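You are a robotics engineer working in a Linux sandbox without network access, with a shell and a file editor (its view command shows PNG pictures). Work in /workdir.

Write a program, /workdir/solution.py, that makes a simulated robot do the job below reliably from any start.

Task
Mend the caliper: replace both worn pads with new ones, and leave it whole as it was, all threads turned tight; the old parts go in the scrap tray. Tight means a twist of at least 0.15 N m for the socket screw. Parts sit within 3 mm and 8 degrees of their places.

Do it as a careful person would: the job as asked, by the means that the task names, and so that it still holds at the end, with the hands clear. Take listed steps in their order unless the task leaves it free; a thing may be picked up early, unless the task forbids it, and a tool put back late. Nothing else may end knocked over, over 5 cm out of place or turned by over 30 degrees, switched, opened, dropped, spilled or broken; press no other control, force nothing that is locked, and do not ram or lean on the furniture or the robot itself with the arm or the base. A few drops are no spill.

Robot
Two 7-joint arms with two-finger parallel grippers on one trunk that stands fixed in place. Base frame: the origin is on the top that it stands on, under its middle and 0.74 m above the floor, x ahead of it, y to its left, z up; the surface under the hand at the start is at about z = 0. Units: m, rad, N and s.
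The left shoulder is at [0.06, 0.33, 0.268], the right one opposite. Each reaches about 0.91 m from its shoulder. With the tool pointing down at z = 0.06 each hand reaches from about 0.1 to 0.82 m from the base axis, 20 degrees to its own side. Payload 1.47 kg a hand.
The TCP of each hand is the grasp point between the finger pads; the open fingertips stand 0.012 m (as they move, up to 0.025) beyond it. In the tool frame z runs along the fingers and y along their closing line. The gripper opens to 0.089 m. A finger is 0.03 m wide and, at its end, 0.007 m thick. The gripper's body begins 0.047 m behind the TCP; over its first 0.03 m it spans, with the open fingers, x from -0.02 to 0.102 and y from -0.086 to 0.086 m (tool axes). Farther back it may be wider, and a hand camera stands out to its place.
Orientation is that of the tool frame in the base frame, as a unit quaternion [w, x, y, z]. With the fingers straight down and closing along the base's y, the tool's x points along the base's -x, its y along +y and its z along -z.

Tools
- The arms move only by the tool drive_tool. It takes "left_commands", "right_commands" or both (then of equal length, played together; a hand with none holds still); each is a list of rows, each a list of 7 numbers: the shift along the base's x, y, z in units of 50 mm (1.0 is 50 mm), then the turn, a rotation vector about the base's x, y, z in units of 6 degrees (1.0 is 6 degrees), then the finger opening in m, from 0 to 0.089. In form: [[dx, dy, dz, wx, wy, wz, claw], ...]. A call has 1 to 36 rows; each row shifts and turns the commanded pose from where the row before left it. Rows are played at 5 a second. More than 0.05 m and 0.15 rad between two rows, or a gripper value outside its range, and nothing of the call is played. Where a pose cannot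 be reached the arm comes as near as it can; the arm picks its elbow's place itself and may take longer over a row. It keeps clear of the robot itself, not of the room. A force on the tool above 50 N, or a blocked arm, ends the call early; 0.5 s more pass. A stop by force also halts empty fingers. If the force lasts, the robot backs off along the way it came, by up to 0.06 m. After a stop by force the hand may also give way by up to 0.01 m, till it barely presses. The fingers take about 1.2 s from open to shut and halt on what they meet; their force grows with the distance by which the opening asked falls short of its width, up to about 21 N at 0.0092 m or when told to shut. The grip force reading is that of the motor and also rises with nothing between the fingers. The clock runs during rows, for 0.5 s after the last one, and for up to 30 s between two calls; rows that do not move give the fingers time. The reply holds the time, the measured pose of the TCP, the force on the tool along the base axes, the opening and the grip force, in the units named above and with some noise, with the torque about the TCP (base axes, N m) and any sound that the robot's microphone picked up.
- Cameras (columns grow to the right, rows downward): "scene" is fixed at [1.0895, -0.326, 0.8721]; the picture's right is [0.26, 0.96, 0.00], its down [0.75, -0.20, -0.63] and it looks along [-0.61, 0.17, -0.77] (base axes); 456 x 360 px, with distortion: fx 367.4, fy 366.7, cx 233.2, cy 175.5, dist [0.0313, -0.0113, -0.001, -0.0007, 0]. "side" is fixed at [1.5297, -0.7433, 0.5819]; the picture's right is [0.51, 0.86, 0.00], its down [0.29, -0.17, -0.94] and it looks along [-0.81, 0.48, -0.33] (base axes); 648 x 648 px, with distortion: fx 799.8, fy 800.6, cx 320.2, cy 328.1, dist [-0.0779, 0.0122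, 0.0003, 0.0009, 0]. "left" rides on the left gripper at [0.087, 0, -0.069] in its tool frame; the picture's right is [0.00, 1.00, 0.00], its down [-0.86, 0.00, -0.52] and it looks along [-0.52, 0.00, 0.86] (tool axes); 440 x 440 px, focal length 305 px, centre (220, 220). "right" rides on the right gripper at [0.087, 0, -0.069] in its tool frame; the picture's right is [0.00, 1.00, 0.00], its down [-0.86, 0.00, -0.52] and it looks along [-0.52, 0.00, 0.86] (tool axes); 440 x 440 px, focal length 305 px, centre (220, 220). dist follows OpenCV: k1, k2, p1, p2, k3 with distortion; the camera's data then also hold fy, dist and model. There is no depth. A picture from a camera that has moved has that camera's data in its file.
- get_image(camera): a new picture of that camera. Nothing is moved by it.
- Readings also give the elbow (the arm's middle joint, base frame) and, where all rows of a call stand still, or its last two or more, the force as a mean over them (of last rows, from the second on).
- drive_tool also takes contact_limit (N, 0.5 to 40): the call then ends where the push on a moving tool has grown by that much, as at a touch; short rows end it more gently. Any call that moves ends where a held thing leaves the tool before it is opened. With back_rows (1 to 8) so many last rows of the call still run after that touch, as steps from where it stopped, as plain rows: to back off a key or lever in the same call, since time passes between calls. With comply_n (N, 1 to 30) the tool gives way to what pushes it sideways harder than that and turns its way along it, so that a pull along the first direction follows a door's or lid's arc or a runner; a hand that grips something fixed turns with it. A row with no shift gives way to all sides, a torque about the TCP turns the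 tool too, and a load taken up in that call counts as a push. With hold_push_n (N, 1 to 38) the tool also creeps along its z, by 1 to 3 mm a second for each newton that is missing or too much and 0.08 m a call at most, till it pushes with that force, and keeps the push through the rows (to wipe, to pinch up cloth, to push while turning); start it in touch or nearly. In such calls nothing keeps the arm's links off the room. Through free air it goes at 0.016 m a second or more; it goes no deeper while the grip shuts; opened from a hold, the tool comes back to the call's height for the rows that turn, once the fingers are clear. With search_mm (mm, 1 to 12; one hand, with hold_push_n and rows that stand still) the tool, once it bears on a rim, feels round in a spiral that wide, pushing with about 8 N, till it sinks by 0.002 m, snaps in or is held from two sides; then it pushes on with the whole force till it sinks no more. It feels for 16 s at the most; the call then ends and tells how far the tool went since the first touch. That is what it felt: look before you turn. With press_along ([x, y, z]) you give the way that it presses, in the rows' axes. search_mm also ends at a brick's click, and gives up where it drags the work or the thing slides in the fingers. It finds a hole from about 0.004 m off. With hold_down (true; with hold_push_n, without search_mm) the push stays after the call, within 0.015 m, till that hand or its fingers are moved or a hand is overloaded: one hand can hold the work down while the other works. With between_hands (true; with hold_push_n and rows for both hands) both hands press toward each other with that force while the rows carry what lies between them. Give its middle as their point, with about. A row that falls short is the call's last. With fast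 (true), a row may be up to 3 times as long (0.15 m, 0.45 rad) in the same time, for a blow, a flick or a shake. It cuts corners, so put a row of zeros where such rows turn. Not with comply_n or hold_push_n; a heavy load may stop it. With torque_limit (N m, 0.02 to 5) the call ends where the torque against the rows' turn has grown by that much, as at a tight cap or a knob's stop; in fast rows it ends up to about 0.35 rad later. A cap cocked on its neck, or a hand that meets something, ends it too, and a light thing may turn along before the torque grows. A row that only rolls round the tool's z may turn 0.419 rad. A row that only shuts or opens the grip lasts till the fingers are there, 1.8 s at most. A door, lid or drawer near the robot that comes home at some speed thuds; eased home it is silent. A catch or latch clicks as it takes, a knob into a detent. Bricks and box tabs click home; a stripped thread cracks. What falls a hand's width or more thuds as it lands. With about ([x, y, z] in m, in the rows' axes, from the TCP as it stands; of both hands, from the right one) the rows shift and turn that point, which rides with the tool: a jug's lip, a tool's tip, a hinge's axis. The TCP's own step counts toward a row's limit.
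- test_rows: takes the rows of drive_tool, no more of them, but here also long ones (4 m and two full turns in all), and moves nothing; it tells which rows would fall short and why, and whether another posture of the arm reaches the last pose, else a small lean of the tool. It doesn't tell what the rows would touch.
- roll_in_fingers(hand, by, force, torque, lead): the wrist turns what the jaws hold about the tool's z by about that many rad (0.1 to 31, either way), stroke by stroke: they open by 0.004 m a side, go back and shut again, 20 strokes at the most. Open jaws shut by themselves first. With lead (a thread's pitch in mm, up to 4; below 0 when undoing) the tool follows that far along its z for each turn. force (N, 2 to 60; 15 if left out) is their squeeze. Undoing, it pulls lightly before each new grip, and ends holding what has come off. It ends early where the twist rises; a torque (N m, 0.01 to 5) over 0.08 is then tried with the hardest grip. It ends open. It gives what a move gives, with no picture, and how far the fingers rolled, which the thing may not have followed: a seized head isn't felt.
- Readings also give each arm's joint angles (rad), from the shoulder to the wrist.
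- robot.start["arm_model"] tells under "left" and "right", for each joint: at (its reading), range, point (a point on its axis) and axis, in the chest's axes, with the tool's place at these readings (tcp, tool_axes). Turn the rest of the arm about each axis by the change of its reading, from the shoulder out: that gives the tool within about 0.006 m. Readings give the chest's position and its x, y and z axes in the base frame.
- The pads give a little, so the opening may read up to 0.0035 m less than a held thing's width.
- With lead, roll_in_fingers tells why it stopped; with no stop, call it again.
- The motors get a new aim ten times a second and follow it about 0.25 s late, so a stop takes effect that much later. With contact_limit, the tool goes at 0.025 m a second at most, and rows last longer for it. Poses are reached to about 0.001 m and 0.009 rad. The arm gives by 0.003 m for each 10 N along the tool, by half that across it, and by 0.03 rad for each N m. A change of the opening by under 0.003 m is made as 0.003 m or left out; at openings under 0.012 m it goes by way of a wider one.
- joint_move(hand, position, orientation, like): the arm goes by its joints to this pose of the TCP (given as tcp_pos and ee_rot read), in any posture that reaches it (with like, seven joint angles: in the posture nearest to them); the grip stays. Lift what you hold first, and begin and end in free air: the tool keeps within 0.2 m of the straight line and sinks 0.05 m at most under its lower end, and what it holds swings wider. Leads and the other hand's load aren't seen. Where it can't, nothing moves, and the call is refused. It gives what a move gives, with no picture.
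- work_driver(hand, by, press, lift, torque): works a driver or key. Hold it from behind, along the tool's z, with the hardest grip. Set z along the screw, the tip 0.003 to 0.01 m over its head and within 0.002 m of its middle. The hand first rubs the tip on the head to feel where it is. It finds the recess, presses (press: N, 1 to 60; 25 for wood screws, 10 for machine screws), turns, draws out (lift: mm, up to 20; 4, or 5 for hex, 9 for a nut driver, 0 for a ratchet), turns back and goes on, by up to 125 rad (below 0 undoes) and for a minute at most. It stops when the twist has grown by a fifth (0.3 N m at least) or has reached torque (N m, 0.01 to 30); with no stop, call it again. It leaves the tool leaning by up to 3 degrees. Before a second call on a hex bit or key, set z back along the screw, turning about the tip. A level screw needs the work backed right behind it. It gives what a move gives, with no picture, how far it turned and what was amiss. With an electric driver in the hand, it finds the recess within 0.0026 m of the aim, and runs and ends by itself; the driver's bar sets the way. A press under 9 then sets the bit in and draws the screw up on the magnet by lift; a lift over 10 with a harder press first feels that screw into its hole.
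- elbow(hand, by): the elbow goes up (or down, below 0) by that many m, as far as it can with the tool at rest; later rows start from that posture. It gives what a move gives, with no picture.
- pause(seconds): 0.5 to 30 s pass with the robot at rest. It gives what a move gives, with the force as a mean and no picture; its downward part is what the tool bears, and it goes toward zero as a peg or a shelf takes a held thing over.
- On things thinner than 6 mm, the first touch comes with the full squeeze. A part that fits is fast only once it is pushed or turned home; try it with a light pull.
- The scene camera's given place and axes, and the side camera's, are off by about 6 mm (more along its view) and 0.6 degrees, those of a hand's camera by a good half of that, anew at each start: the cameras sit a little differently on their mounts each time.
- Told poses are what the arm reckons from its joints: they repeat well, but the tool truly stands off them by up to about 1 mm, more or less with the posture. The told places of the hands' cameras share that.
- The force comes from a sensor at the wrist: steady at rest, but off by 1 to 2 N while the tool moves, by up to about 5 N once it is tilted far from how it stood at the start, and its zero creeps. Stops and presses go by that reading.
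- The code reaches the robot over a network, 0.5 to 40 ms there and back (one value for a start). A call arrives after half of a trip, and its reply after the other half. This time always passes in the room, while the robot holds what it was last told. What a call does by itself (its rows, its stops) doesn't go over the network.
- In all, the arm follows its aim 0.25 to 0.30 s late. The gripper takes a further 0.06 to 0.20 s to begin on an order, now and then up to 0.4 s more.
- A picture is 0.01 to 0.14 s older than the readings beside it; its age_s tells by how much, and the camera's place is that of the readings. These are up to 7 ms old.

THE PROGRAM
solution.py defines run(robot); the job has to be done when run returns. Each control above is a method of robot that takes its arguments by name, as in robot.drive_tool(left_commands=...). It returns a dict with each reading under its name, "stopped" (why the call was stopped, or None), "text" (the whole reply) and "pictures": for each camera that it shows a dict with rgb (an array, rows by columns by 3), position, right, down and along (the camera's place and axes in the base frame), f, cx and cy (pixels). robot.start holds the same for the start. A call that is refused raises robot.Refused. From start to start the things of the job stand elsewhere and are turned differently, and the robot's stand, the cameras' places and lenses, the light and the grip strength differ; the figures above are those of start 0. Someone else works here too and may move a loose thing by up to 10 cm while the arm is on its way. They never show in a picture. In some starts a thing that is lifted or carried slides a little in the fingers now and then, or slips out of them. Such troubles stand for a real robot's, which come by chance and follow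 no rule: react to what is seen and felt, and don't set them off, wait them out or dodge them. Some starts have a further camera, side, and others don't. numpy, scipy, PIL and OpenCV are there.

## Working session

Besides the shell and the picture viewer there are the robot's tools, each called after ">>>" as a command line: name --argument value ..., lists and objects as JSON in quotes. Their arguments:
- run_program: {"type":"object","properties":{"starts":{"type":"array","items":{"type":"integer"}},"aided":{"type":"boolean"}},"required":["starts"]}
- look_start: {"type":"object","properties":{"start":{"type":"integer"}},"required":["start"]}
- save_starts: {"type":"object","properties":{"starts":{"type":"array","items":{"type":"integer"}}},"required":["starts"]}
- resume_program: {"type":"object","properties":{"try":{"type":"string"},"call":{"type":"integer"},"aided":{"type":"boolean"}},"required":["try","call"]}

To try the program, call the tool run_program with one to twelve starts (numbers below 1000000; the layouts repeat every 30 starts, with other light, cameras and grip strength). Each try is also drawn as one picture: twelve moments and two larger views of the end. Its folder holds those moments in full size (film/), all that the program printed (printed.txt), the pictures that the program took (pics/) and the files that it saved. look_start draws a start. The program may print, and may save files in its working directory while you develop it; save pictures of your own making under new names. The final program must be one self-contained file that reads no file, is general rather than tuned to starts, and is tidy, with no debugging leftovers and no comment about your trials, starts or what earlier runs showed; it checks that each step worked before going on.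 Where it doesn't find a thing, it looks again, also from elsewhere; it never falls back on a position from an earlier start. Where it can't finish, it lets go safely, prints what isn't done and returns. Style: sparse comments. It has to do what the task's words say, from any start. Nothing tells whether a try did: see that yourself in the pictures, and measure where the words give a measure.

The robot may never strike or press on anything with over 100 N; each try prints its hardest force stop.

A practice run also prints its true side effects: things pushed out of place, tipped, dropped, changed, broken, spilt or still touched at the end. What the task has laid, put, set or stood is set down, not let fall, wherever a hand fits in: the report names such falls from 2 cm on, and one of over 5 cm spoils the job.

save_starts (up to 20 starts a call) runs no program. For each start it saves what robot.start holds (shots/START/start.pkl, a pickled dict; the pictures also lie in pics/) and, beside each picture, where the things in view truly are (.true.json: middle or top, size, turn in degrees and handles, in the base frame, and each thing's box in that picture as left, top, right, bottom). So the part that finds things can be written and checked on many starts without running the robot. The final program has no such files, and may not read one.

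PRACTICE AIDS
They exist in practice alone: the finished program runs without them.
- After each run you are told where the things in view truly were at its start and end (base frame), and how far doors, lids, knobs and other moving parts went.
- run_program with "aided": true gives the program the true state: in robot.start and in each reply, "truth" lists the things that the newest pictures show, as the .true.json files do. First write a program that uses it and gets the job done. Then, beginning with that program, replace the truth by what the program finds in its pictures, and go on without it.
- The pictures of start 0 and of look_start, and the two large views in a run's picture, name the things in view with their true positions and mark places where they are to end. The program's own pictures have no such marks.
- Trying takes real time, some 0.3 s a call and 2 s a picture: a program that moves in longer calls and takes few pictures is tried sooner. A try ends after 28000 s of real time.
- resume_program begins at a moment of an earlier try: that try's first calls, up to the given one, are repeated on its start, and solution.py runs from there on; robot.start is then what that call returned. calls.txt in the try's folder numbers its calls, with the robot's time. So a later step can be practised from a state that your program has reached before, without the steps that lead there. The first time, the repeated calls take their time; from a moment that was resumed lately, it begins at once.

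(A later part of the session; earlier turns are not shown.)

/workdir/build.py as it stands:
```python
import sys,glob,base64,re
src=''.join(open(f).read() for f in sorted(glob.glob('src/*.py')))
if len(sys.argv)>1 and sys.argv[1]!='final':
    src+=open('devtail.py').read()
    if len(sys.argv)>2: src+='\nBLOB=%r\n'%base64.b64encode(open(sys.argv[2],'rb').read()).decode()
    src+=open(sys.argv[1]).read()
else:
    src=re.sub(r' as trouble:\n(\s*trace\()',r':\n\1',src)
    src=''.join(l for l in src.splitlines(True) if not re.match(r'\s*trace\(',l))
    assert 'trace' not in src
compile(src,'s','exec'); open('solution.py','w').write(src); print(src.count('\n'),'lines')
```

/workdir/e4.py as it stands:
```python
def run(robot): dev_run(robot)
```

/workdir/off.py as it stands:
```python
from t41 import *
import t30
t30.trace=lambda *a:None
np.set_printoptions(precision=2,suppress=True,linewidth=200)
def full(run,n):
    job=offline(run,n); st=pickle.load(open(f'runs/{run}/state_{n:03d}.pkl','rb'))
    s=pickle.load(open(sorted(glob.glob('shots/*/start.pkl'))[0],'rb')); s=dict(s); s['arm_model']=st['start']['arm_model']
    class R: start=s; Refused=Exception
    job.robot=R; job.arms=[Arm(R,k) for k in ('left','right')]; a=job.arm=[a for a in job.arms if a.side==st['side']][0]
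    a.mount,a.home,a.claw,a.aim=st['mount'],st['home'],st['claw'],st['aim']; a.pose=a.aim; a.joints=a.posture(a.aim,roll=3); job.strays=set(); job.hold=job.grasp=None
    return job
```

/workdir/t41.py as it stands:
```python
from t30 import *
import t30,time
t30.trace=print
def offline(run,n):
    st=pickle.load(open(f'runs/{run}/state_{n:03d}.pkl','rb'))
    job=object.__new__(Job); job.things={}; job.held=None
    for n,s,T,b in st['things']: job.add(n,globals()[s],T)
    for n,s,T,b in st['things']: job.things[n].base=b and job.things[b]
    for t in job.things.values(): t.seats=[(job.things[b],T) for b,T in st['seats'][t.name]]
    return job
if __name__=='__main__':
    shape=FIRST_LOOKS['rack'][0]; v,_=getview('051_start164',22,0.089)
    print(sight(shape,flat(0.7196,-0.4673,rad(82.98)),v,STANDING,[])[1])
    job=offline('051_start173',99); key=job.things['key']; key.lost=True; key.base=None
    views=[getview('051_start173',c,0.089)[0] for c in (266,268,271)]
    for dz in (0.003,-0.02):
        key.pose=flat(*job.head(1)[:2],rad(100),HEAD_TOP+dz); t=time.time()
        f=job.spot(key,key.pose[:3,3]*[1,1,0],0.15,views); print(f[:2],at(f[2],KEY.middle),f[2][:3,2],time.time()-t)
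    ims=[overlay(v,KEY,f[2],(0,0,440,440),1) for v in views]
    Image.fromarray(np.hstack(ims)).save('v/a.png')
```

```bash
cd /workdir && sed -i 's/job.strays=set();/job.strays=set(); job.shunned=[];/' off.py && cat t50.py t51.py && timeout 250 python3 t50.py 2>&1 | tail -30; timeout 250 python3 t51.py 2>&1 | tail -30
```

```text
from off import *
job=full('075_start238',467); key=job.things['key']; key.base=None
R=np.array([[0.08,-1,0],[-1,-0.08,0],[0,0,-1.]]).T; R=R/norm(R,axis=0)
key.pose=pose((0.345,0.2015,0.0479),R)@pose(-KEY.middle)
G=job.pinches(key); rows=[]
for g in G:
    T=key.pose@g.tool; e=job.reaches(T,g)
    if e is not None:
        lo=job.arm.posture(T); hi=job.arm.posture(over(T,HOVER),lo); w=at(T,-0.247*Z)-job.arm.shoulder
        rows.append((round(g.cost+e,2),round(e,2),g.width,T[:3,2],lo,hi,round(norm(w[:2]),3)))
for r in sorted(rows,key=lambda r:r[0])[::6][:25]: print(*r)
g,p=job.plan(key,sum(job.homes(key).values(),job.stops(key)),G); T=key.pose@g.tool; lo=job.arm.posture(T)
print(g.cost,job.reaches(T,g),T[:3,2],lo,job.arm.posture(over(T,HOVER),lo),at(T,-0.247*Z)-job.arm.shoulder)
print(job.arm.link_balls(lo)[1][::5]); print(job.arm.chain(lo)[1])
from off import *
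import glob
n=max(int(f[-7:-4]) for f in glob.glob('runs/075_start299/state_*.pkl'))
job=full('075_start299',n); p=job.things['spring 2']; p.base=None
R=np.array([[-0.06,1,0],[0,0,1.],[1,0.06,0]]).T; R=R/norm(R,axis=0)
p.pose=pose((0.6982,-0.3895,0.0069),R)@pose(-p.shape.middle)
G=job.pinches(p); t=time.time()
g,pl=job.plan(p,sum(job.homes(p).values(),job.stops(p)),G); T=p.pose@g.tool; lo=job.arm.posture(T)
print(time.time()-t,g.cost,job.reaches(T,g),T[:3,2],lo,pl[:3,3],pl[:3,2],(pl@g.tool)[:3,2],job.arm.posture(pl@g.tool))
a=job.arm; a.pose=a.aim=raised(T,0.052); a.joints=a.posture(a.aim,lo); a.opening=0.08; print(a.joints)
job.held,job.hold,job.grasp=p,inv(g.tool)@pose(g.point)@spin(X*-0.06)@pose(-g.point),g
for sign in (1,-1):
  job.hold=inv(g.tool)@pose(g.point)@spin(X*sign*0.06)@pose(-g.point)
  pl=job.plan(p,job.stops(p),[g._replace(tool=inv(job.hold))])[1]; T=raised(pl@inv(job.hold),0.032); goal=a.posture(T,roll=2.9)
  print(pl[:3,3],T[:3,2],goal,job.room([goal],0.08),job.route(T,0.08) is not None,[ (s[0],round(job.room([s[2]],0.08),3)) for s in job.stations(T,goal)],[s[0] for s in job.stations(a.aim,a.joints)])
2.56 0.42 0.006 [ 0.  0. -1.] [ 0.41 -0.15  0.    2.78  0.    0.51 -2.65] [ 0.41 -0.41 -0.    2.69  0.    0.86 -2.65] 0.319
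2.64 0.49 0.006 [ 0.  0. -1.] [ 0.44 -0.19  0.    2.82  0.    0.51 -2.63] [ 0.44 -0.46  0.    2.72  0.    0.88 -2.63] 0.307
2.71 1.51 0.07 [ 0.67  0.05 -0.74] [ 1.12  0.45  0.    3.05  0.91 -0.91  0.42] [ 1.23 -0.09  0.02  2.99  1.59 -0.7  -0.36] 0.179
2.76 0.45 0.006 [-0.5  -0.04 -0.87] [ 0.3   0.18 -0.    2.36  0.21  1.11  0.24] [ 0.29 -0.01 -0.01  2.28  0.18  1.37  0.28] 0.428
2.86 0.04 0.006 [ 0.  0. -1.] [ 0.41 -0.15 -0.    2.77 -0.    0.52  0.49] [ 0.41 -0.4   0.    2.67 -0.    0.87  0.49] 0.322
2.94 1.52 0.07 [ 0.67  0.05 -0.74] [ 1.13  0.44  0.    3.05  0.92 -0.91  0.42] [ 1.23 -0.09  0.02  2.99  1.61 -0.71 -0.37] 0.179
2.99 0.18 0.006 [ 0.  0. -1.] [ 0.44 -0.21 -0.    2.83 -0.    0.52  0.52] [ 0.44 -0.48  0.    2.73 -0.    0.89  0.52] 0.303
3.03 0.5 0.006 [ 0.26  0.02 -0.97] [ 0.41 -0.28  0.    2.98 -0.53  0.24  0.99] [ 0.58 -0.63 -0.09  2.9  -0.31  0.68  0.8 ] 0.254
3.09 0.49 0.006 [ 0.  0. -1.] [ 0.44 -0.2   0.    2.82  0.    0.52 -2.63] [ 0.44 -0.46  0.    2.72  0.    0.89 -2.63] 0.307
3.17 0.09 0.006 [-0.26 -0.02 -0.97] [0.34 0.04 0.   2.53 0.14 0.82 0.31] [ 0.34 -0.17 -0.01  2.44  0.11  1.11  0.35] 0.387
3.2 0.39 0.006 [ 0.  0. -1.] [ 0.41 -0.15  0.    2.77  0.    0.52 -2.66] [ 0.41 -0.4  -0.    2.67  0.    0.87 -2.65] 0.322
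3.25 0.81 0.006 [ 0.26  0.02 -0.97] [ 0.41 -0.28  0.    3.   -0.58  0.22 -2.09] [ 0.61 -0.66 -0.11  2.93 -0.34  0.68 -2.29] 0.247
3.32 0.09 0.006 [-0.26 -0.02 -0.97] [ 0.36 -0.12  0.    2.57  0.14  0.93  0.34] [ 0.35 -0.29 -0.    2.44  0.11  1.23  0.38] 0.368
3.37 0.38 0.006 [ 0.  0. -1.] [ 0.4  -0.14  0.    2.76  0.    0.52 -2.66] [ 0.4  -0.39 -0.    2.66  0.    0.87 -2.66] 0.325
3.42 0.45 0.006 [-0.5  -0.04 -0.87] [ 0.28  0.24 -0.    2.3   0.2   1.11  0.23] [ 0.28  0.05 -0.01  2.23  0.18  1.36  0.27] 0.444
2.5200796326794896 1.9205977071248936 [ 0.5   0.04 -0.87] [ 0.4  -0.25  0.    2.96 -1.76  0.24 -0.95] [ 0.67 -0.79 -0.13  3.08 -0.81  0.55 -1.86] [ 0.14 -0.14 -0.  ]
[[ 0.03  0.25  0.27  0.05]
 [-0.    0.26  0.39  0.05]
 [ 0.03  0.34  0.39  0.05]
 [-0.01  0.36  0.55  0.08]
 [ 0.04  0.34  0.56  0.07]
 [ 0.11  0.31  0.6   0.06]
 [ 0.24  0.25  0.29  0.07]]
[[ 0.06  0.33  0.27]
 [ 0.06  0.33  0.27]
 [-0.01  0.36  0.55]
 [ 0.04  0.34  0.56]
 [ 0.24  0.25  0.29]
 [ 0.24  0.25  0.29]
 [ 0.25  0.19  0.18]]
3.720827102661133 1.1285398163397449 0.20143262148975313 [-0.26 -0.02 -0.97] [-0.08  1.09 -0.    0.94 -0.04  1.38 -0.13] [0.46 0.1  0.01] [ 0.17 -0.26  0.95] [ 0.46 -0.7  -0.54] [ 1.15  1.16 -0.    1.03 -0.79  1.62  2.38]
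[-0.08  1.02  0.    0.9  -0.04  1.48 -0.13]
[0.46 0.1  0.01] [ 0.48 -0.73 -0.49] [ 1.17  1.14 -0.    1.   -0.82  1.71  2.35] 0.03352271881672452 True [(0, np.float64(0.034)), (0.04, np.float64(0.036)), (0.08, np.float64(0.033)), (0.13, np.float64(0.03)), (0.2, np.float64(0.023)), (0.29, np.float64(0.001))] [0, 0.04, 0.08, 0.13, 0.2, 0.29]
[0.46 0.1  0.01] [ 0.44 -0.67 -0.59] [ 1.13  1.04 -0.    1.12 -0.76  1.59  2.36] 0.03430650847961549 True [(0, np.float64(0.034)), (0.04, np.float64(0.05)), (0.08, np.float64(0.047)), (0.13, np.float64(0.043)), (0.2, np.float64(0.037)), (0.29, np.float64(0.017))] [0, 0.04, 0.08, 0.13, 0.2, 0.29]
```

```bash
cd /workdir && sed -n 280,330p src/60_handling.py; sed -n 1,50p src/65_keeping.py; cat devtail.py
```

```text
        """Sets the held part down at a place in base's frame, or on the bench if there is no base."""
        arm, part = self.arm, self.held
        part.seats[1:] = [(base, place)] if base else part.seats[1:]
        for attempt, offset in enumerate(FUMBLES * (2 if part.shape is KEY else 1)):
            for _ in range(3):
                self.travel(raised(self.tool_for(base.pose @ place if base else place), entry + 0.012))
                view = arm.view()
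                swung = self.gauge(view)
                if base and base.shape is TRAY:
                    place, swung = pose(place[:3, 3], (inv(base.pose) @ arm.pose @ self.hold)[:3, :3]), False
                if not swung and not (base and self.locate(base, view)):
                    break
            target = (base.pose @ place if base else place) @ pose(offset)
            short = self.lower(target, entry)
            if short < slack and (not base or part.shape is BAR):
                self.hold = inv(arm.pose) @ raised(arm.pose @ self.hold, -short)
            if short < slack and (part.shape is not KEY or not base or attempt > 2 or not self.locate(base, arm.view())):
                return self.release(base)
            self.rise((target @ inv(self.hold))[2, 3] + entry + 0.012, 0.01)
        raise Trouble(f'the {part.name} does not go into its place')

# ---------------------------------------------------------------- parts that have gone astray

# pairs of faces to pinch: their middle (mm), the axis across them, their distance (mm) and a cost
PAD_FACES = [((0, 0, 61), 0, 30, 0.2), ((0, 0, 61), 1, 5, 0.5), ((0, 0, 34), 2, 68, 0),
             ((-33, 0, 26), 2, 52, 0.5), ((33, 0, 26), 2, 52, 0.5)]
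FACES = {
    NEW_PAD: PAD_FACES + [((0, 9, 40), 0, 84, 0)],
    WORN_PAD: PAD_FACES,
    KEY: [((0, 0, 85), 0, 70, 0), ((0, 0, 85), 1, 18, 0), ((-22, 0, 85), 2, 20, 0.5), ((22, 0, 85), 2, 20, 0.5),
          ((0, 0, 55), 0, 6, 2), ((0, 0, 20), 0, 6, 3), ((0, 0, 20), 1, 6, 3)],
    SPRING: [((0, 0, 11), 0, 35, 0), ((0, -3, 16), 0, 35, 0.5), ((0, 3, 16), 0, 35, 0.5), ((0, 0, 12), 1, 10.5, 0.3),
             ((0, 0, 0.4), 0, 80, 0.3), ((0, 0, 9), 2, 18, 1), ((-32, 0, 0.4), 1, 13, 2), ((32, 0, 0.4), 1, 13, 2)],
    BAR: [((0, y, 10), 0, 24, abs(y) / 40) for y in (0, -25, 25)] + [((0, 0, 10), 2, 19.5, 0.3)],
    SCREW: [((0, 0, 4), 0, 13, 0), ((0, 0, 4), 1, 13, 0), ((0, 0, -15), 0, 8, 3), ((0, 0, -15), 1, 8, 3)],
}
# the ways to lie, in degrees from upright, and the angles to let go at on the way back to upright, the best first
RESTS = {NEW_PAD: (-15, -90, 90), WORN_PAD: (-90, 90), KEY: (86, 180), SPRING: (0, 90, 180), BAR: (0, 90, 180),
         SCREW: (83, 180)}
STOPS = {NEW_PAD: (-90, -50, -18, 90), WORN_PAD: (-90, 90), KEY: (86, -86, 60, -60),
         SPRING: (18, -18, 90, -90, 115, -115), BAR: (35, -35, 122, -122), SCREW: (83, -83, 120, -120)}


def tumbled(shape, middle, angles, step):
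    """Poses of a shape with its middle at a point, tipped by each of the angles and facing every way."""
    return [T @ pose(R=shape.lying(angle)[:3, :3]) @ pose(-shape.middle)
            for T in yawed(pose(middle), np.arange(0, 360, step)) for angle in angles]


def leaning(poses, span, step):
    return [nudged(T, np.r_[0, 0, 0, lean]) for lean in grid(X, Y, span, step) for T in poses]


def propped(T):
    """Poses of the key with its handle about where T has it and its shaft pointing every way."""
    x, y, z = at(T, Z * 0.085)
    return [flat(x, y, yaw_of(T), z) @ spin(Y * pitch) @ spin(X * roll) @ pose(Z * -0.085)
            for pitch in rad(np.arange(-63, 64, 7)) for roll in rad(np.arange(0, 360, 7.5))]


class Keeper(Handler):
    """Finds parts that were dropped or knocked, and gives each part a safe place."""

    def free_places(self, part, angle=0, wide=False):
        """Clear places, each with a cost, for a part tipped by angle or, with None, as it is.

        They lie among the things or, if wide, also between them and the robot, so surely on the bench."""
        centre, cell = self.things['caliper'].pose[:3, 3] * [1, 1, 0], 0.005

        def cells(points):

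# ---- development only
import pickle, base64, traceback, time as _time
np.set_printoptions(precision=4, suppress=True, linewidth=200)
_LAST = {}
def trace(*a):
    out = []
    for x in a:
        if isinstance(x, np.ndarray) and x.shape == (6,): x = np.round(x * 1000, 1)
        if isinstance(x, (float, np.floating)): x = round(float(x), 4)
        if isinstance(x, str) and x.startswith('stopped in row'): x = x[:70].replace('the force on the tool changed by as m', 'TOUCH')
        out.append(x)
    head = '[%d %.0fs]' % (_LAST.get('n', 0), _LAST.get('t', 0))
    with open('log.txt', 'a') as f: print(head, *out, file=f)
    if str(a[0]) in ('TROUBLE', 'FORCED DROP') and _LAST.get('said') != str(out):
        _LAST['said'] = str(out); print(head, *out)
class Spy:
    def __init__(s, robot, extra=None):
        s._r = robot; s.Refused = robot.Refused; s.start = dict(extra or {}); s.start.update(robot.start)
        if extra: s.start['pictures'] = extra['pictures']
    def __getattr__(s, k):
        f = getattr(s._r, k)
        def g(**kw):
            r = f(**kw); _LAST['n'] = _LAST.get('n', 0) + 1; _LAST['t'] = r.get('t', _LAST.get('t', 0))
            for t in (r.get('truth') or []) if k == 'get_image' else []:
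                if 'centre' in t:
                    key = (t['name'], tuple(t['centre']), t.get('yaw'))
                    if key not in _LAST.setdefault('seen', set()):
                        _LAST['seen'].add(key); _LAST['n'] > 16 and trace('     TRUE', t['name'], t['centre'], t.get('yaw'), t.get('size'))
            ex = [l for l in r['text'].split('\n') if l and not l.startswith(('left_', 'right_', 'chest', 't:', 'stops so far', 'hardest press', 'left joints', 'right joints'))]
            hp = [l for l in r['text'].split('\n') if l.startswith('hardest press')]
            if hp and hp != _LAST.get('hp'): _LAST['hp'] = hp; trace('TROUBLE', 'ARM PRESS', hp[0])
            if ex and k != 'get_image': trace('  <%s>' % k, ' | '.join(ex)[:330].replace('the force on the tool changed by as much as was asked; the commanded pose now lies on the row\'s line, as far along as the tool got', 'TOUCH'))
            return r
        return g
SHAPES = {k: v for k, v in globals().items() if isinstance(v, Shape)}
def save_state(job, tag):
    name = lambda s: next(k for k, v in SHAPES.items() if v is s)
    st = dict(n=_LAST['n'], side=job.arm.side, mount=job.arm.mount, home=job.arm.home, claw=job.arm.claw, aim=job.arm.aim,
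              things=[(t.name, name(t.shape), t.pose, t.base and t.base.name) for t in job.things.values()],
              seats={t.name: [(b.name, T) for b, T in t.seats] for t in job.things.values()}, lost=[t.name for t in job.things.values() if t.lost], held=job.held and job.held.name, hold=job.hold, grasp=tuple(getattr(job, 'grasp', ()) or ()), tag=tag,
              start={k: (v if k != 'pictures' else dict.fromkeys(v)) for k, v in job.robot.start.items() if k in ('arm_model', 'pictures')})
    pickle.dump(st, open('state_%03d.pkl' % _LAST['n'], 'wb')); trace('STATE', tag)
def load_state(cls, robot, blob):
    st = pickle.loads(base64.b64decode(blob)); _LAST['n'] = st['n']
    job = cls(Spy(robot, st['start'])); job.arm = a = [a for a in job.arms if a.side == st['side']][0]
    a.mount, a.home, a.claw, a.aim = st['mount'], st['home'], st['claw'], st['aim']
    for n, s, T, b in st['things']: job.add(n, SHAPES[s], T)
    for n, s, T, b in st['things']: job.things[n].base = b and job.things[b]
    job.held, job.hold = st['held'] and job.things[st['held']], st['hold']
    for t in job.things.values():
        t.seats = [(job.things[b], T) for b, T in st['seats'][t.name]] if 'seats' in st else [(t.base, inv(t.base.pose) @ t.pose)] if t.base else []
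    for n in st.get('lost', ()): job.things[n].lost = True
    if len(st['grasp']) == 5: job.grasp = Grip(*st['grasp'])
    return job, st['tag']

def dev_run(robot, stop=99):
    if 'BLOB' in globals():
        job, tag = load_state(Job, robot, BLOB); first = 0 if isinstance(tag, str) else tag
    else:
        job = Job(Spy(robot)); job.attempt(job.prepare); first = 0; save_state(job, 0)
        for t in job.things.values(): trace(t.name, t.pose[:3, 3], np.degrees(yaw_of(t.pose)))
    try:
        for k, (name, step) in list(enumerate(job.steps()))[first:stop]:
            trace('=====', k, name); _LAST['step'] = k; job.attempt(step); save_state(job, k + 1)
        job.withdraw(); print('ALL DONE')
    except Exception:
        trace(traceback.format_exc()); print(traceback.format_exc()[-300:]); job.arm.view(); job.fixed_views()
```

```bash
cd /workdir && cp -r src src_v13 && python3 build.py final && python3 -c "import solution" && python3 build.py e4.py
```

```text
1995 lines
2097 lines
```

>>> run_program --starts '[238,299,254,241,242,243,244,246,247,248,249,250]'

```text
start 238: the program ran to its end; ended at 945 s after 497 calls; force stops 0; side effects: none; picture: runs/076_start238/film.png
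truly, at the start (base frame, m): new brake pad middle [0.44, 0.617, 0.04], turned -146.0 degrees; pad spring middle [0.266, 0.441, 0.099], turned -135.0 degrees; new brake pad middle [0.467, 0.576, 0.04], turned -146.0 degrees; pad spring middle [0.3, 0.407, 0.099], turned -135.0 degrees; retaining bar middle [0.283, 0.424, 0.119], turned -135.0 degrees; socket screw middle [0.242, 0.465, 0.114], turned -135.0 degrees; socket screw middle [0.324, 0.383, 0.114], turned -135.0 degrees; worn pad middle [0.267, 0.44, 0.072], turned -135.0 degrees; worn pad middle [0.299, 0.408, 0.072], turned 45.0 degrees; scrap tray top [0.133, 0.141, 0.004], turned -170.0 degrees; leaflet middle [0.514, 0.123, 0.133], turned -146.0 degrees; scrap tray middle [0.133, 0.141, 0.015], turned -170.0 degrees
truly, at the end (base frame, m): new brake pad middle [0.296, 0.41, 0.072], turned 45.0 degrees; pad spring middle [0.299, 0.408, 0.099], turned -135.0 degrees; new brake pad middle [0.269, 0.438, 0.072], turned -135.0 degrees; pad spring middle [0.266, 0.441, 0.099], turned -135.0 degrees; retaining bar middle [0.283, 0.424, 0.119], turned -135.0 degrees; socket screw middle [0.241, 0.465, 0.114], turned -10.0 degrees; socket screw middle [0.324, 0.383, 0.114], turned 76.0 degrees; worn pad middle [0.163, 0.146, 0.009], turned -80.0 degrees; worn pad middle [0.096, 0.134, 0.009], turned -80.0 degrees; scrap tray top [0.133, 0.141, 0.004], turned -170.0 degrees; hex key middle [0.655, 0.57, 0.054], turned -74.0 degrees; key holder middle [0.62, 0.56, 0.018], turned -163.0 degrees; pad holder middle [0.452, 0.598, 0.013], turned -146.0 degrees; brake caliper middle [0.282, 0.424, 0.072], turned -135.0 degrees
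ALL DONE

start 299: the program ran to its end; ended at 1837 s after 872 calls; force stops 0; side effects: none; picture: runs/076_start299/film.png
truly, at the start (base frame, m): new brake pad middle [0.7, -0.548, 0.04], turned 53.0 degrees; pad spring middle [0.724, -0.2, 0.099], turned 90.0 degrees; new brake pad middle [0.661, -0.519, 0.04], turned 53.0 degrees; pad spring middle [0.676, -0.2, 0.099], turned 90.0 degrees; retaining bar middle [0.7, -0.2, 0.119], turned 90.0 degrees; socket screw middle [0.758, -0.2, 0.114], turned 90.0 degrees; socket screw middle [0.642, -0.2, 0.114], turned 90.0 degrees; worn pad middle [0.722, -0.2, 0.072], turned 90.0 degrees; worn pad middle [0.678, -0.2, 0.072], turned -90.0 degrees; scrap tray top [0.675, 0.083, 0.004], turned 96.0 degrees; hex key middle [0.471, -0.54, 0.054], turned 177.0 degrees; leaflet middle [0.424, -0.192, 0.133], turned 86.0 degrees; key holder middle [0.472, -0.506, 0.018], turned 87.0 degrees; brake caliper middle [0.7, -0.2, 0.072], turned 90.0 degrees; pad holder middle [0.682, -0.534, 0.013], turned 53.0 degrees
truly, at the end (base frame, m): new brake pad middle [0.719, -0.2, 0.072], turned 90.0 degrees; pad spring middle [0.724, -0.2, 0.099], turned 90.0 degrees; new brake pad middle [0.681, -0.2, 0.072], turned -90.0 degrees; pad spring middle [0.677, -0.2, 0.099], turned 90.0 degrees; retaining bar middle [0.701, -0.199, 0.119], turned 90.0 degrees; socket screw middle [0.758, -0.2, 0.114], turned 176.0 degrees; socket screw middle [0.642, -0.2, 0.114], turned 174.0 degrees; worn pad middle [0.679, 0.053, 0.009], turned -175.0 degrees; worn pad middle [0.671, 0.126, 0.009], turned 2.0 degrees; scrap tray top [0.675, 0.083, 0.004], turned 96.0 degrees; hex key middle [0.466, -0.542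, 0.054], turned 175.0 degrees; key holder middle [0.468, -0.507, 0.018], turned 84.0 degrees; pad holder middle [0.681, -0.533, 0.013], turned 53.0 degrees; leaflet middle [0.424, -0.192, 0.133], turned 86.0 degrees; brake caliper middle [0.7, -0.2, 0.072], turned 90.0 degrees
[501 1018s] TROUBLE the spring 2 has slipped out of the fingers
ALL DONE

start 254: the program ran to its end; ended at 1908 s after 924 calls; force stops 0; side effects: none; picture: runs/076_start254/film.png
truly, at the start (base frame, m): new brake pad middle [0.748, -0.471, 0.04], turned 83.0 degrees; pad spring middle [0.724, -0.2, 0.099], turned 90.0 degrees; new brake pad middle [0.699, -0.465, 0.04], turned 83.0 degrees; pad spring middle [0.676, -0.2, 0.099], turned 90.0 degrees; retaining bar middle [0.7, -0.2, 0.119], turned 90.0 degrees; socket screw middle [0.758, -0.2, 0.114], turned 90.0 degrees; socket screw middle [0.642, -0.2, 0.114], turned 90.0 degrees; worn pad middle [0.722, -0.2, 0.072], turned 90.0 degrees; worn pad middle [0.678, -0.2, 0.072], turned -90.0 degrees; scrap tray top [0.673, 0.07, 0.004], turned 83.0 degrees; leaflet middle [0.42, -0.195, 0.133], turned 90.0 degrees; hex key middle [0.582, -0.506, 0.054], turned -166.0 degrees; key holder middle [0.573, -0.472, 0.018], turned 104.0 degrees; scrap tray middle [0.673, 0.07, 0.015], turned 83.0 degrees; brake caliper middle [0.7, -0.2, 0.072], turned 90.0 degrees
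truly, at the end (base frame, m): new brake pad middle [0.719, -0.201, 0.072], turned 90.0 degrees; pad spring middle [0.724, -0.2, 0.099], turned 90.0 degrees; new brake pad middle [0.681, -0.2, 0.072], turned -90.0 degrees; pad spring middle [0.676, -0.2, 0.099], turned 90.0 degrees; retaining bar middle [0.701, -0.2, 0.119], turned 90.0 degrees; socket screw middle [0.758, -0.2, 0.114], turned 99.0 degrees; socket screw middle [0.642, -0.2, 0.114], turned 51.0 degrees; worn pad middle [0.678, 0.108, 0.009], turned 174.0 degrees; worn pad middle [0.67, 0.042, 0.009], turned -8.0 degrees; scrap tray top [0.673, 0.07, 0.004], turned 83.0 degrees; hex key middle [0.582, -0.51, 0.054], turned 14.0 degrees; key holder middle [0.574, -0.473, 0.018], turned 104.0 degrees; pad holder middle [0.724, -0.468, 0.013], turned 83.0 degrees; brake caliper middle [0.7, -0.2, 0.072], turned 90.0 degrees; leaflet middle [0.42, -0.195, 0.133], turned 90.0 degrees
[251 566s] TROUBLE the key has slipped out of the fingers
[413 842s] TROUBLE the worn pad 2 has slipped out of the fingers
ALL DONE

start 241: the program ran to its end; ended at 2604 s after 1454 calls; force stops 0; side effects: none; picture: runs/076_start241/film.png
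truly, at the start (base frame, m): new brake pad middle [0.142, -0.235, 0.04], turned -45.0 degrees; pad spring middle [0.266, -0.441, 0.099], turned -45.0 degrees; new brake pad middle [0.176, -0.2, 0.04], turned -45.0 degrees; pad spring middle [0.3, -0.407, 0.099], turned -45.0 degrees; retaining bar middle [0.283, -0.424, 0.119], turned -45.0 degrees; socket screw middle [0.242, -0.465, 0.114], turned -45.0 degrees; worn pad middle [0.267, -0.44, 0.072], turned -45.0 degrees; worn pad middle [0.299, -0.408, 0.072], turned 135.0 degrees; scrap tray top [0.639, -0.56, 0.004], turned -58.0 degrees; hex key middle [0.183, -0.07, 0.054], turned 65.0 degrees; key holder middle [0.215, -0.085, 0.018], turned -25.0 degrees; leaflet middle [0.455, -0.269, 0.133], turned -44.0 degrees
truly, at the end (base frame, m): 
[345 622s] TROUBLE the bar has slipped out of the fingers
[567 1015s] TROUBLE the bar could not be stood up again
tempt
    self.recover()
    ~~~~~~~~~~~~^^
  File "solution.py", line 1630, in recover
    self.restore(part)
    ~~~~~~~~~~~~^^^^^^
  File "solution.py", line 1623, in restore
    raise Trouble(f'the {part.name} could not be stood up again')
<run_path>.Trouble: the bar could not be stood up again

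start 242: the program ran to its end; ended at 864 s after 449 calls; force stops 0; side effects: none; picture: runs/076_start242/film.png
truly, at the start (base frame, m): new brake pad middle [0.408, 0.648, 0.04], turned -164.0 degrees; pad spring middle [0.266, 0.441, 0.099], turned -135.0 degrees; new brake pad middle [0.421, 0.601, 0.04], turned -164.0 degrees; pad spring middle [0.3, 0.407, 0.099], turned -135.0 degrees; retaining bar middle [0.283, 0.424, 0.119], turned -135.0 degrees; socket screw middle [0.242, 0.465, 0.114], turned -135.0 degrees; socket screw middle [0.324, 0.383, 0.114], turned -135.0 degrees; worn pad middle [0.267, 0.44, 0.072], turned -135.0 degrees; worn pad middle [0.299, 0.408, 0.072], turned 45.0 degrees; scrap tray top [0.152, 0.072, 0.004], turned -144.0 degrees; leaflet middle [0.529, 0.097, 0.133], turned -141.0 degrees; scrap tray middle [0.152, 0.072, 0.015], turned -144.0 degrees
truly, at the end (base frame, m): new brake pad middle [0.269, 0.438, 0.072], turned -135.0 degrees; pad spring middle [0.266, 0.441, 0.099], turned -135.0 degrees; new brake pad middle [0.296, 0.41, 0.072], turned 45.0 degrees; pad spring middle [0.3, 0.407, 0.099], turned -135.0 degrees; retaining bar middle [0.283, 0.424, 0.119], turned -135.0 degrees; socket screw middle [0.241, 0.465, 0.114], turned 42.0 degrees; socket screw middle [0.324, 0.383, 0.114], turned 77.0 degrees; worn pad middle [0.175, 0.09, 0.009], turned 126.0 degrees; worn pad middle [0.121, 0.051, 0.009], turned -54.0 degrees; scrap tray top [0.152, 0.072, 0.004], turned -144.0 degrees; hex key middle [0.515, 0.486, 0.054], turned -37.0 degrees; key holder middle [0.492, 0.459, 0.018], turned -127.0 degrees; pad holder middle [0.414, 0.626, 0.013], turned -164.0 degrees; brake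 caliper middle [0.283, 0.424, 0.072], turned -135.0 degrees; leaflet middle [0.529, 0.097, 0.133], turned -141.0 degrees
[231 453s] TROUBLE the arm has come into an awkward posture
ALL DONE

start 243: the program ran to its end; ended at 873 s after 453 calls; force stops 0; side effects: none; picture: runs/076_start243/film.png
truly, at the start (base frame, m): new brake pad middle [0.747, -0.333, 0.04], turned 145.0 degrees; pad spring middle [0.583, -0.124, 0.099], turned 135.0 degrees; new brake pad middle [0.719, -0.373, 0.04], turned 145.0 degrees; pad spring middle [0.549, -0.158, 0.099], turned 135.0 degrees; retaining bar middle [0.566, -0.141, 0.119], turned 135.0 degrees; socket screw middle [0.607, -0.1, 0.114], turned 135.0 degrees; socket screw middle [0.525, -0.182, 0.114], turned 135.0 degrees; worn pad middle [0.582, -0.125, 0.072], turned 135.0 degrees; worn pad middle [0.55, -0.157, 0.072], turned -45.0 degrees; scrap tray top [0.273, -0.058, 0.004], turned 137.0 degrees; leaflet middle [0.377, -0.489, 0.133], turned 143.0 degrees; hex key middle [0.704, -0.503, 0.054], turned -133.0 degrees; key holder middle [0.678, -0.479, 0.018], turned 137.0 degrees; brake caliper middle [0.566, -0.141, 0.072], turned 135.0 degrees; scrap tray middle [0.273, -0.058, 0.015], turned 137.0 degrees; pad holder middle [0.734, -0.351, 0.013], turned 145.0 degrees
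truly, at the end (base frame, m): new brake pad middle [0.58, -0.128, 0.072], turned 135.0 degrees; pad spring middle [0.583, -0.125, 0.099], turned 135.0 degrees; new brake pad middle [0.553, -0.155, 0.072], turned -45.0 degrees; pad spring middle [0.55, -0.158, 0.099], turned 135.0 degrees; retaining bar middle [0.566, -0.141, 0.119], turned 135.0 degrees; socket screw middle [0.607, -0.1, 0.114], turned -33.0 degrees; socket screw middle [0.525, -0.182, 0.114], turned -32.0 degrees; worn pad middle [0.247, -0.032, 0.009], turned -134.0 degrees; worn pad middle [0.302, -0.084, 0.009], turned -134.0 degrees; scrap tray top [0.273, -0.058, 0.004], turned 137.0 degrees; hex key middle [0.704, -0.502, 0.054], turned -133.0 degrees; key holder middle [0.68, -0.481, 0.018], turned 137.0 degrees; pad holder middle [0.732, -0.351, 0.013], turned 145.0 degrees; leaflet middle [0.377, -0.489, 0.133], turned 143.0 degrees; brake caliper middle [0.566, -0.141, 0.072], turned 135.0 degrees
ALL DONE

start 244: the program ran to its end; ended at 875 s after 467 calls; force stops 0; side effects: none; picture: runs/076_start244/film.png
truly, at the start (base frame, m): new brake pad middle [0.334, -0.019, 0.04], turned 78.0 degrees; pad spring middle [0.512, 0.195, 0.099], turned 45.0 degrees; new brake pad middle [0.286, -0.009, 0.04], turned 78.0 degrees; pad spring middle [0.478, 0.229, 0.099], turned 45.0 degrees; retaining bar middle [0.495, 0.212, 0.119], turned 45.0 degrees; socket screw middle [0.536, 0.171, 0.114], turned 45.0 degrees; socket screw middle [0.454, 0.253, 0.114], turned 45.0 degrees; worn pad middle [0.511, 0.196, 0.072], turned 45.0 degrees; worn pad middle [0.479, 0.228, 0.072], turned -135.0 degrees; scrap tray top [0.745, 0.432, 0.004], turned 23.0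 degrees; leaflet middle [0.302, 0.542, 0.133], turned 26.0 degrees; brake caliper middle [0.495, 0.212, 0.072], turned 45.0 degrees; hex key middle [0.159, 0.162, 0.054], turned 138.0 degrees; pad holder middle [0.312, -0.015, 0.013], turned 78.0 degrees; key holder middle [0.182, 0.188, 0.018], turned 48.0 degrees
truly, at the end (base frame, m): new brake pad middle [0.509, 0.199, 0.072], turned 45.0 degrees; pad spring middle [0.513, 0.196, 0.099], turned 45.0 degrees; new brake pad middle [0.482, 0.226, 0.072], turned -135.0 degrees; pad spring middle [0.479, 0.229, 0.099], turned 44.0 degrees; retaining bar middle [0.495, 0.212, 0.119], turned 45.0 degrees; socket screw middle [0.536, 0.171, 0.114], turned -126.0 degrees; socket screw middle [0.454, 0.253, 0.114], turned -121.0 degrees; worn pad middle [0.759, 0.397, 0.009], turned 23.0 degrees; worn pad middle [0.734, 0.458, 0.009], turned -157.0 degrees; scrap tray top [0.745, 0.432, 0.004], turned 23.0 degrees; hex key middle [0.159, 0.162, 0.054], turned 139.0 degrees; key holder middle [0.182, 0.188, 0.018], turned 48.0 degrees; pad holder middle [0.311, -0.014, 0.013], turned 78.0 degrees; brake caliper middle [0.495, 0.212, 0.072], turned 45.0 degrees; leaflet middle [0.302, 0.542, 0.133], turned 26.0 degrees
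ALL DONE

start 246: the program ran to its end; ended at 1188 s after 753 calls; force stops 0; side effects: none; picture: runs/076_start246/film.png
truly, at the start (base frame, m): new brake pad middle [0.79, -0.271, 0.04], turned 112.0 degrees; pad spring middle [0.583, -0.124, 0.099], turned 135.0 degrees; new brake pad middle [0.744, -0.289, 0.04], turned 112.0 degrees; pad spring middle [0.549, -0.158, 0.099], turned 135.0 degrees; retaining bar middle [0.566, -0.141, 0.119], turned 135.0 degrees; socket screw middle [0.607, -0.1, 0.114], turned 135.0 degrees; socket screw middle [0.525, -0.182, 0.114], turned 135.0 degrees; worn pad middle [0.582, -0.125, 0.072], turned 135.0 degrees; worn pad middle [0.55, -0.157, 0.072], turned -45.0 degrees; scrap tray top [0.248, 0.002, 0.004], turned 139.0 degrees; leaflet middle [0.356, -0.482, 0.133], turned 124.0 degrees; hex key middle [0.624, -0.41, 0.054], turned -121.0 degrees; key holder middle [0.593, -0.392, 0.018], turned 149.0 degrees; scrap tray middle [0.248, 0.002, 0.015], turned 139.0 degrees; brake caliper middle [0.566, -0.141, 0.072], turned 135.0 degrees
truly, at the end (base frame, m): new brake pad middle [0.58, -0.128, 0.072], turned 135.0 degrees; pad spring middle [0.583, -0.125, 0.099], turned 135.0 degrees; new brake pad middle [0.552, -0.155, 0.072], turned -45.0 degrees; pad spring middle [0.55, -0.158, 0.099], turned 135.0 degrees; retaining bar middle [0.566, -0.142, 0.119], turned 135.0 degrees; socket screw middle [0.607, -0.1, 0.114], turned -30.0 degrees; socket screw middle [0.525, -0.182, 0.114], turned -18.0 degrees; worn pad middle [0.221, 0.026, 0.009], turned -131.0 degrees; worn pad middle [0.271, -0.018, 0.009], turned 49.0 degrees; scrap tray top [0.248, 0.002, 0.004], turned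 139.0 degrees; hex key middle [0.624, -0.41, 0.054], turned -120.0 degrees; key holder middle [0.594, -0.392, 0.018], turned 149.0 degrees; pad holder middle [0.769, -0.279, 0.013], turned 111.0 degrees; leaflet middle [0.356, -0.482, 0.133], turned 124.0 degrees; brake caliper middle [0.566, -0.141, 0.072], turned 135.0 degrees
[326 545s] TROUBLE the new pad 2 does not go into its place
ALL DONE

start 247: the program ran to its end; ended at 877 s after 456 calls; force stops 0; side effects: none; picture: runs/076_start247/film.png
truly, at the start (base frame, m): new brake pad middle [0.341, -0.012, 0.04], turned 66.0 degrees; pad spring middle [0.512, 0.195, 0.099], turned 45.0 degrees; new brake pad middle [0.297, 0.008, 0.04], turned 66.0 degrees; pad spring middle [0.478, 0.229, 0.099], turned 45.0 degrees; retaining bar middle [0.495, 0.212, 0.119], turned 45.0 degrees; socket screw middle [0.536, 0.171, 0.114], turned 45.0 degrees; socket screw middle [0.454, 0.253, 0.114], turned 45.0 degrees; worn pad middle [0.511, 0.196, 0.072], turned 45.0 degrees; worn pad middle [0.479, 0.228, 0.072], turned -135.0 degrees; scrap tray top [0.625, 0.466, 0.004], turned 74.0 degrees; pad holder middle [0.321, -0.002, 0.013], turned 66.0 degrees; leaflet middle [0.31, 0.565, 0.133], turned 59.0 degrees; brake caliper middle [0.495, 0.212, 0.072], turned 45.0 degrees; hex key middle [0.094, 0.114, 0.054], turned 117.0 degrees; scrap tray middle [0.625, 0.466, 0.015], turned 74.0 degrees; key holder middle [0.125, 0.13, 0.018], turned 27.0 degrees
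truly, at the end (base frame, m): new brake pad middle [0.508, 0.198, 0.072], turned 45.0 degrees; pad spring middle [0.511, 0.195, 0.099], turned 45.0 degrees; new brake pad middle [0.481, 0.225, 0.072], turned -135.0 degrees; pad spring middle [0.478, 0.229, 0.099], turned 44.0 degrees; retaining bar middle [0.496, 0.212, 0.119], turned 45.0 degrees; socket screw middle [0.536, 0.171, 0.114], turned -174.0 degrees; socket screw middle [0.454, 0.253, 0.114], turned -147.0 degrees; worn pad middle [0.637, 0.503, 0.009], turned 164.0 degrees; worn pad middle [0.617, 0.44, 0.009], turned -16.0 degrees; scrap tray top [0.625, 0.466, 0.004], turned 74.0 degrees; hex key middle [0.096, 0.115, 0.054], turned 117.0 degrees; key holder middle [0.127, 0.132, 0.018], turned 27.0 degrees; pad holder middle [0.32, -0.002, 0.013], turned 66.0 degrees; brake caliper middle [0.495, 0.212, 0.072], turned 45.0 degrees
ALL DONE

start 248: the program ran to its end; ended at 892 s after 467 calls; force stops 0; side effects: none; picture: runs/076_start248/film.png
truly, at the start (base frame, m): new brake pad middle [0.806, -0.334, 0.04], turned 167.0 degrees; pad spring middle [0.583, -0.124, 0.099], turned 135.0 degrees; new brake pad middle [0.795, -0.382, 0.04], turned 167.0 degrees; pad spring middle [0.549, -0.158, 0.099], turned 135.0 degrees; retaining bar middle [0.566, -0.141, 0.119], turned 135.0 degrees; socket screw middle [0.607, -0.1, 0.114], turned 135.0 degrees; socket screw middle [0.525, -0.182, 0.114], turned 135.0 degrees; worn pad middle [0.582, -0.125, 0.072], turned 135.0 degrees; worn pad middle [0.55, -0.157, 0.072], turned -45.0 degrees; scrap tray top [0.344, -0.03, 0.004], turned 170.0 degrees; leaflet middle [0.393, -0.462, 0.133], turned 141.0 degrees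; brake caliper middle [0.566, -0.141, 0.072], turned 135.0 degrees; scrap tray middle [0.344, -0.03, 0.015], turned 170.0 degrees; hex key middle [0.637, -0.441, 0.054], turned -123.0 degrees; key holder middle [0.608, -0.422, 0.018], turned 147.0 degrees
truly, at the end (base frame, m): new brake pad middle [0.579, -0.127, 0.072], turned 135.0 degrees; pad spring middle [0.583, -0.124, 0.099], turned 135.0 degrees; new brake pad middle [0.552, -0.155, 0.072], turned -45.0 degrees; pad spring middle [0.549, -0.158, 0.099], turned 135.0 degrees; retaining bar middle [0.567, -0.141, 0.119], turned 135.0 degrees; socket screw middle [0.607, -0.1, 0.114], turned -33.0 degrees; socket screw middle [0.525, -0.182, 0.114], turned -28.0 degrees; worn pad middle [0.308, -0.023, 0.009], turned -101.0 degrees; worn pad middle [0.374, -0.035, 0.009], turned 79.0 degrees; scrap tray top [0.344, -0.03, 0.004], turned 170.0 degrees; hex key middle [0.634, -0.44, 0.054], turned -123.0 degrees; key holder middle [0.605, -0.421, 0.018], turned 147.0 degrees; leaflet middle [0.393, -0.462, 0.133], turned 141.0 degrees; pad holder middle [0.8, -0.357, 0.013], turned 167.0 degrees; brake caliper middle [0.566, -0.141, 0.072], turned 135.0 degrees
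ALL DONE

start 249: the program ran to its end; ended at 850 s after 455 calls; force stops 0; side effects: none; picture: runs/076_start249/film.png
truly, at the start (base frame, m): new brake pad middle [0.714, -0.298, 0.04], turned 144.0 degrees; pad spring middle [0.583, -0.124, 0.099], turned 135.0 degrees; new brake pad middle [0.685, -0.338, 0.04], turned 144.0 degrees; pad spring middle [0.549, -0.158, 0.099], turned 135.0 degrees; retaining bar middle [0.566, -0.141, 0.119], turned 135.0 degrees; socket screw middle [0.607, -0.1, 0.114], turned 135.0 degrees; socket screw middle [0.525, -0.182, 0.114], turned 135.0 degrees; worn pad middle [0.582, -0.125, 0.072], turned 135.0 degrees; worn pad middle [0.55, -0.157, 0.072], turned -45.0 degrees; scrap tray top [0.33, 0.045, 0.004], turned 142.0 degrees; leaflet middle [0.358, -0.438, 0.133], turned 143.0 degrees; scrap tray middle [0.33, 0.045, 0.015], turned 142.0 degrees; hex key middle [0.666, -0.438, 0.054], turned -125.0 degrees; brake caliper middle [0.566, -0.141, 0.072], turned 135.0 degrees
truly, at the end (base frame, m): new brake pad middle [0.58, -0.128, 0.072], turned 135.0 degrees; pad spring middle [0.584, -0.124, 0.099], turned 135.0 degrees; new brake pad middle [0.553, -0.155, 0.072], turned -45.0 degrees; pad spring middle [0.55, -0.158, 0.099], turned 135.0 degrees; retaining bar middle [0.566, -0.141, 0.119], turned 135.0 degrees; socket screw middle [0.607, -0.1, 0.114], turned -42.0 degrees; socket screw middle [0.525, -0.182, 0.114], turned -96.0 degrees; worn pad middle [0.36, 0.022, 0.009], turned 52.0 degrees; worn pad middle [0.3, 0.069, 0.009], turned 52.0 degrees; scrap tray top [0.33, 0.045, 0.004], turned 142.0 degrees; hex key middle [0.665, -0.438, 0.054], turned -125.0 degrees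; key holder middle [0.637, -0.418, 0.018], turned 145.0 degrees; pad holder middle [0.7, -0.317, 0.013], turned 144.0 degrees; leaflet middle [0.358, -0.438, 0.133], turned 143.0 degrees; brake caliper middle [0.566, -0.141, 0.072], turned 135.0 degrees
ALL DONE

start 250: the program ran to its end; ended at 869 s after 456 calls; force stops 0; side effects: none; picture: runs/076_start250/film.png
truly, at the start (base frame, m): new brake pad middle [0.804, -0.301, 0.04], turned 147.0 degrees; pad spring middle [0.583, -0.124, 0.099], turned 135.0 degrees; new brake pad middle [0.778, -0.342, 0.04], turned 147.0 degrees; pad spring middle [0.549, -0.158, 0.099], turned 135.0 degrees; retaining bar middle [0.566, -0.141, 0.119], turned 135.0 degrees; socket screw middle [0.607, -0.1, 0.114], turned 135.0 degrees; socket screw middle [0.525, -0.182, 0.114], turned 135.0 degrees; worn pad middle [0.582, -0.125, 0.072], turned 135.0 degrees; worn pad middle [0.55, -0.157, 0.072], turned -45.0 degrees; scrap tray top [0.246, 0.06, 0.004], turned 128.0 degrees; leaflet middle [0.363, -0.47, 0.133], turned 147.0 degrees; scrap tray middle [0.246, 0.06, 0.015], turned 128.0 degrees; brake caliper middle [0.566, -0.141, 0.072], turned 135.0 degrees; hex key middle [0.732, -0.49, 0.054], turned -109.0 degrees; key holder middle [0.699, -0.479, 0.018], turned 161.0 degrees
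truly, at the end (base frame, m): new brake pad middle [0.58, -0.128, 0.072], turned 135.0 degrees; pad spring middle [0.583, -0.124, 0.099], turned 135.0 degrees; new brake pad middle [0.553, -0.155, 0.072], turned -45.0 degrees; pad spring middle [0.55, -0.158, 0.099], turned 135.0 degrees; retaining bar middle [0.566, -0.141, 0.119], turned 135.0 degrees; socket screw middle [0.607, -0.1, 0.114], turned -172.0 degrees; socket screw middle [0.525, -0.182, 0.114], turned -147.0 degrees; worn pad middle [0.267, 0.033, 0.009], turned -141.0 degrees; worn pad middle [0.222, 0.091, 0.009], turned 38.0 degrees; scrap tray top [0.246, 0.06, 0.004], turned 128.0 degrees; hex key middle [0.729, -0.49, 0.054], turned 72.0 degrees; key holder middle [0.699, -0.478, 0.018], turned 162.0 degrees; pad holder middle [0.791, -0.32, 0.013], turned 147.0 degrees; leaflet middle [0.363, -0.47, 0.133], turned 147.0 degrees; brake caliper middle [0.566, -0.141, 0.072], turned 135.0 degrees
ALL DONE
```

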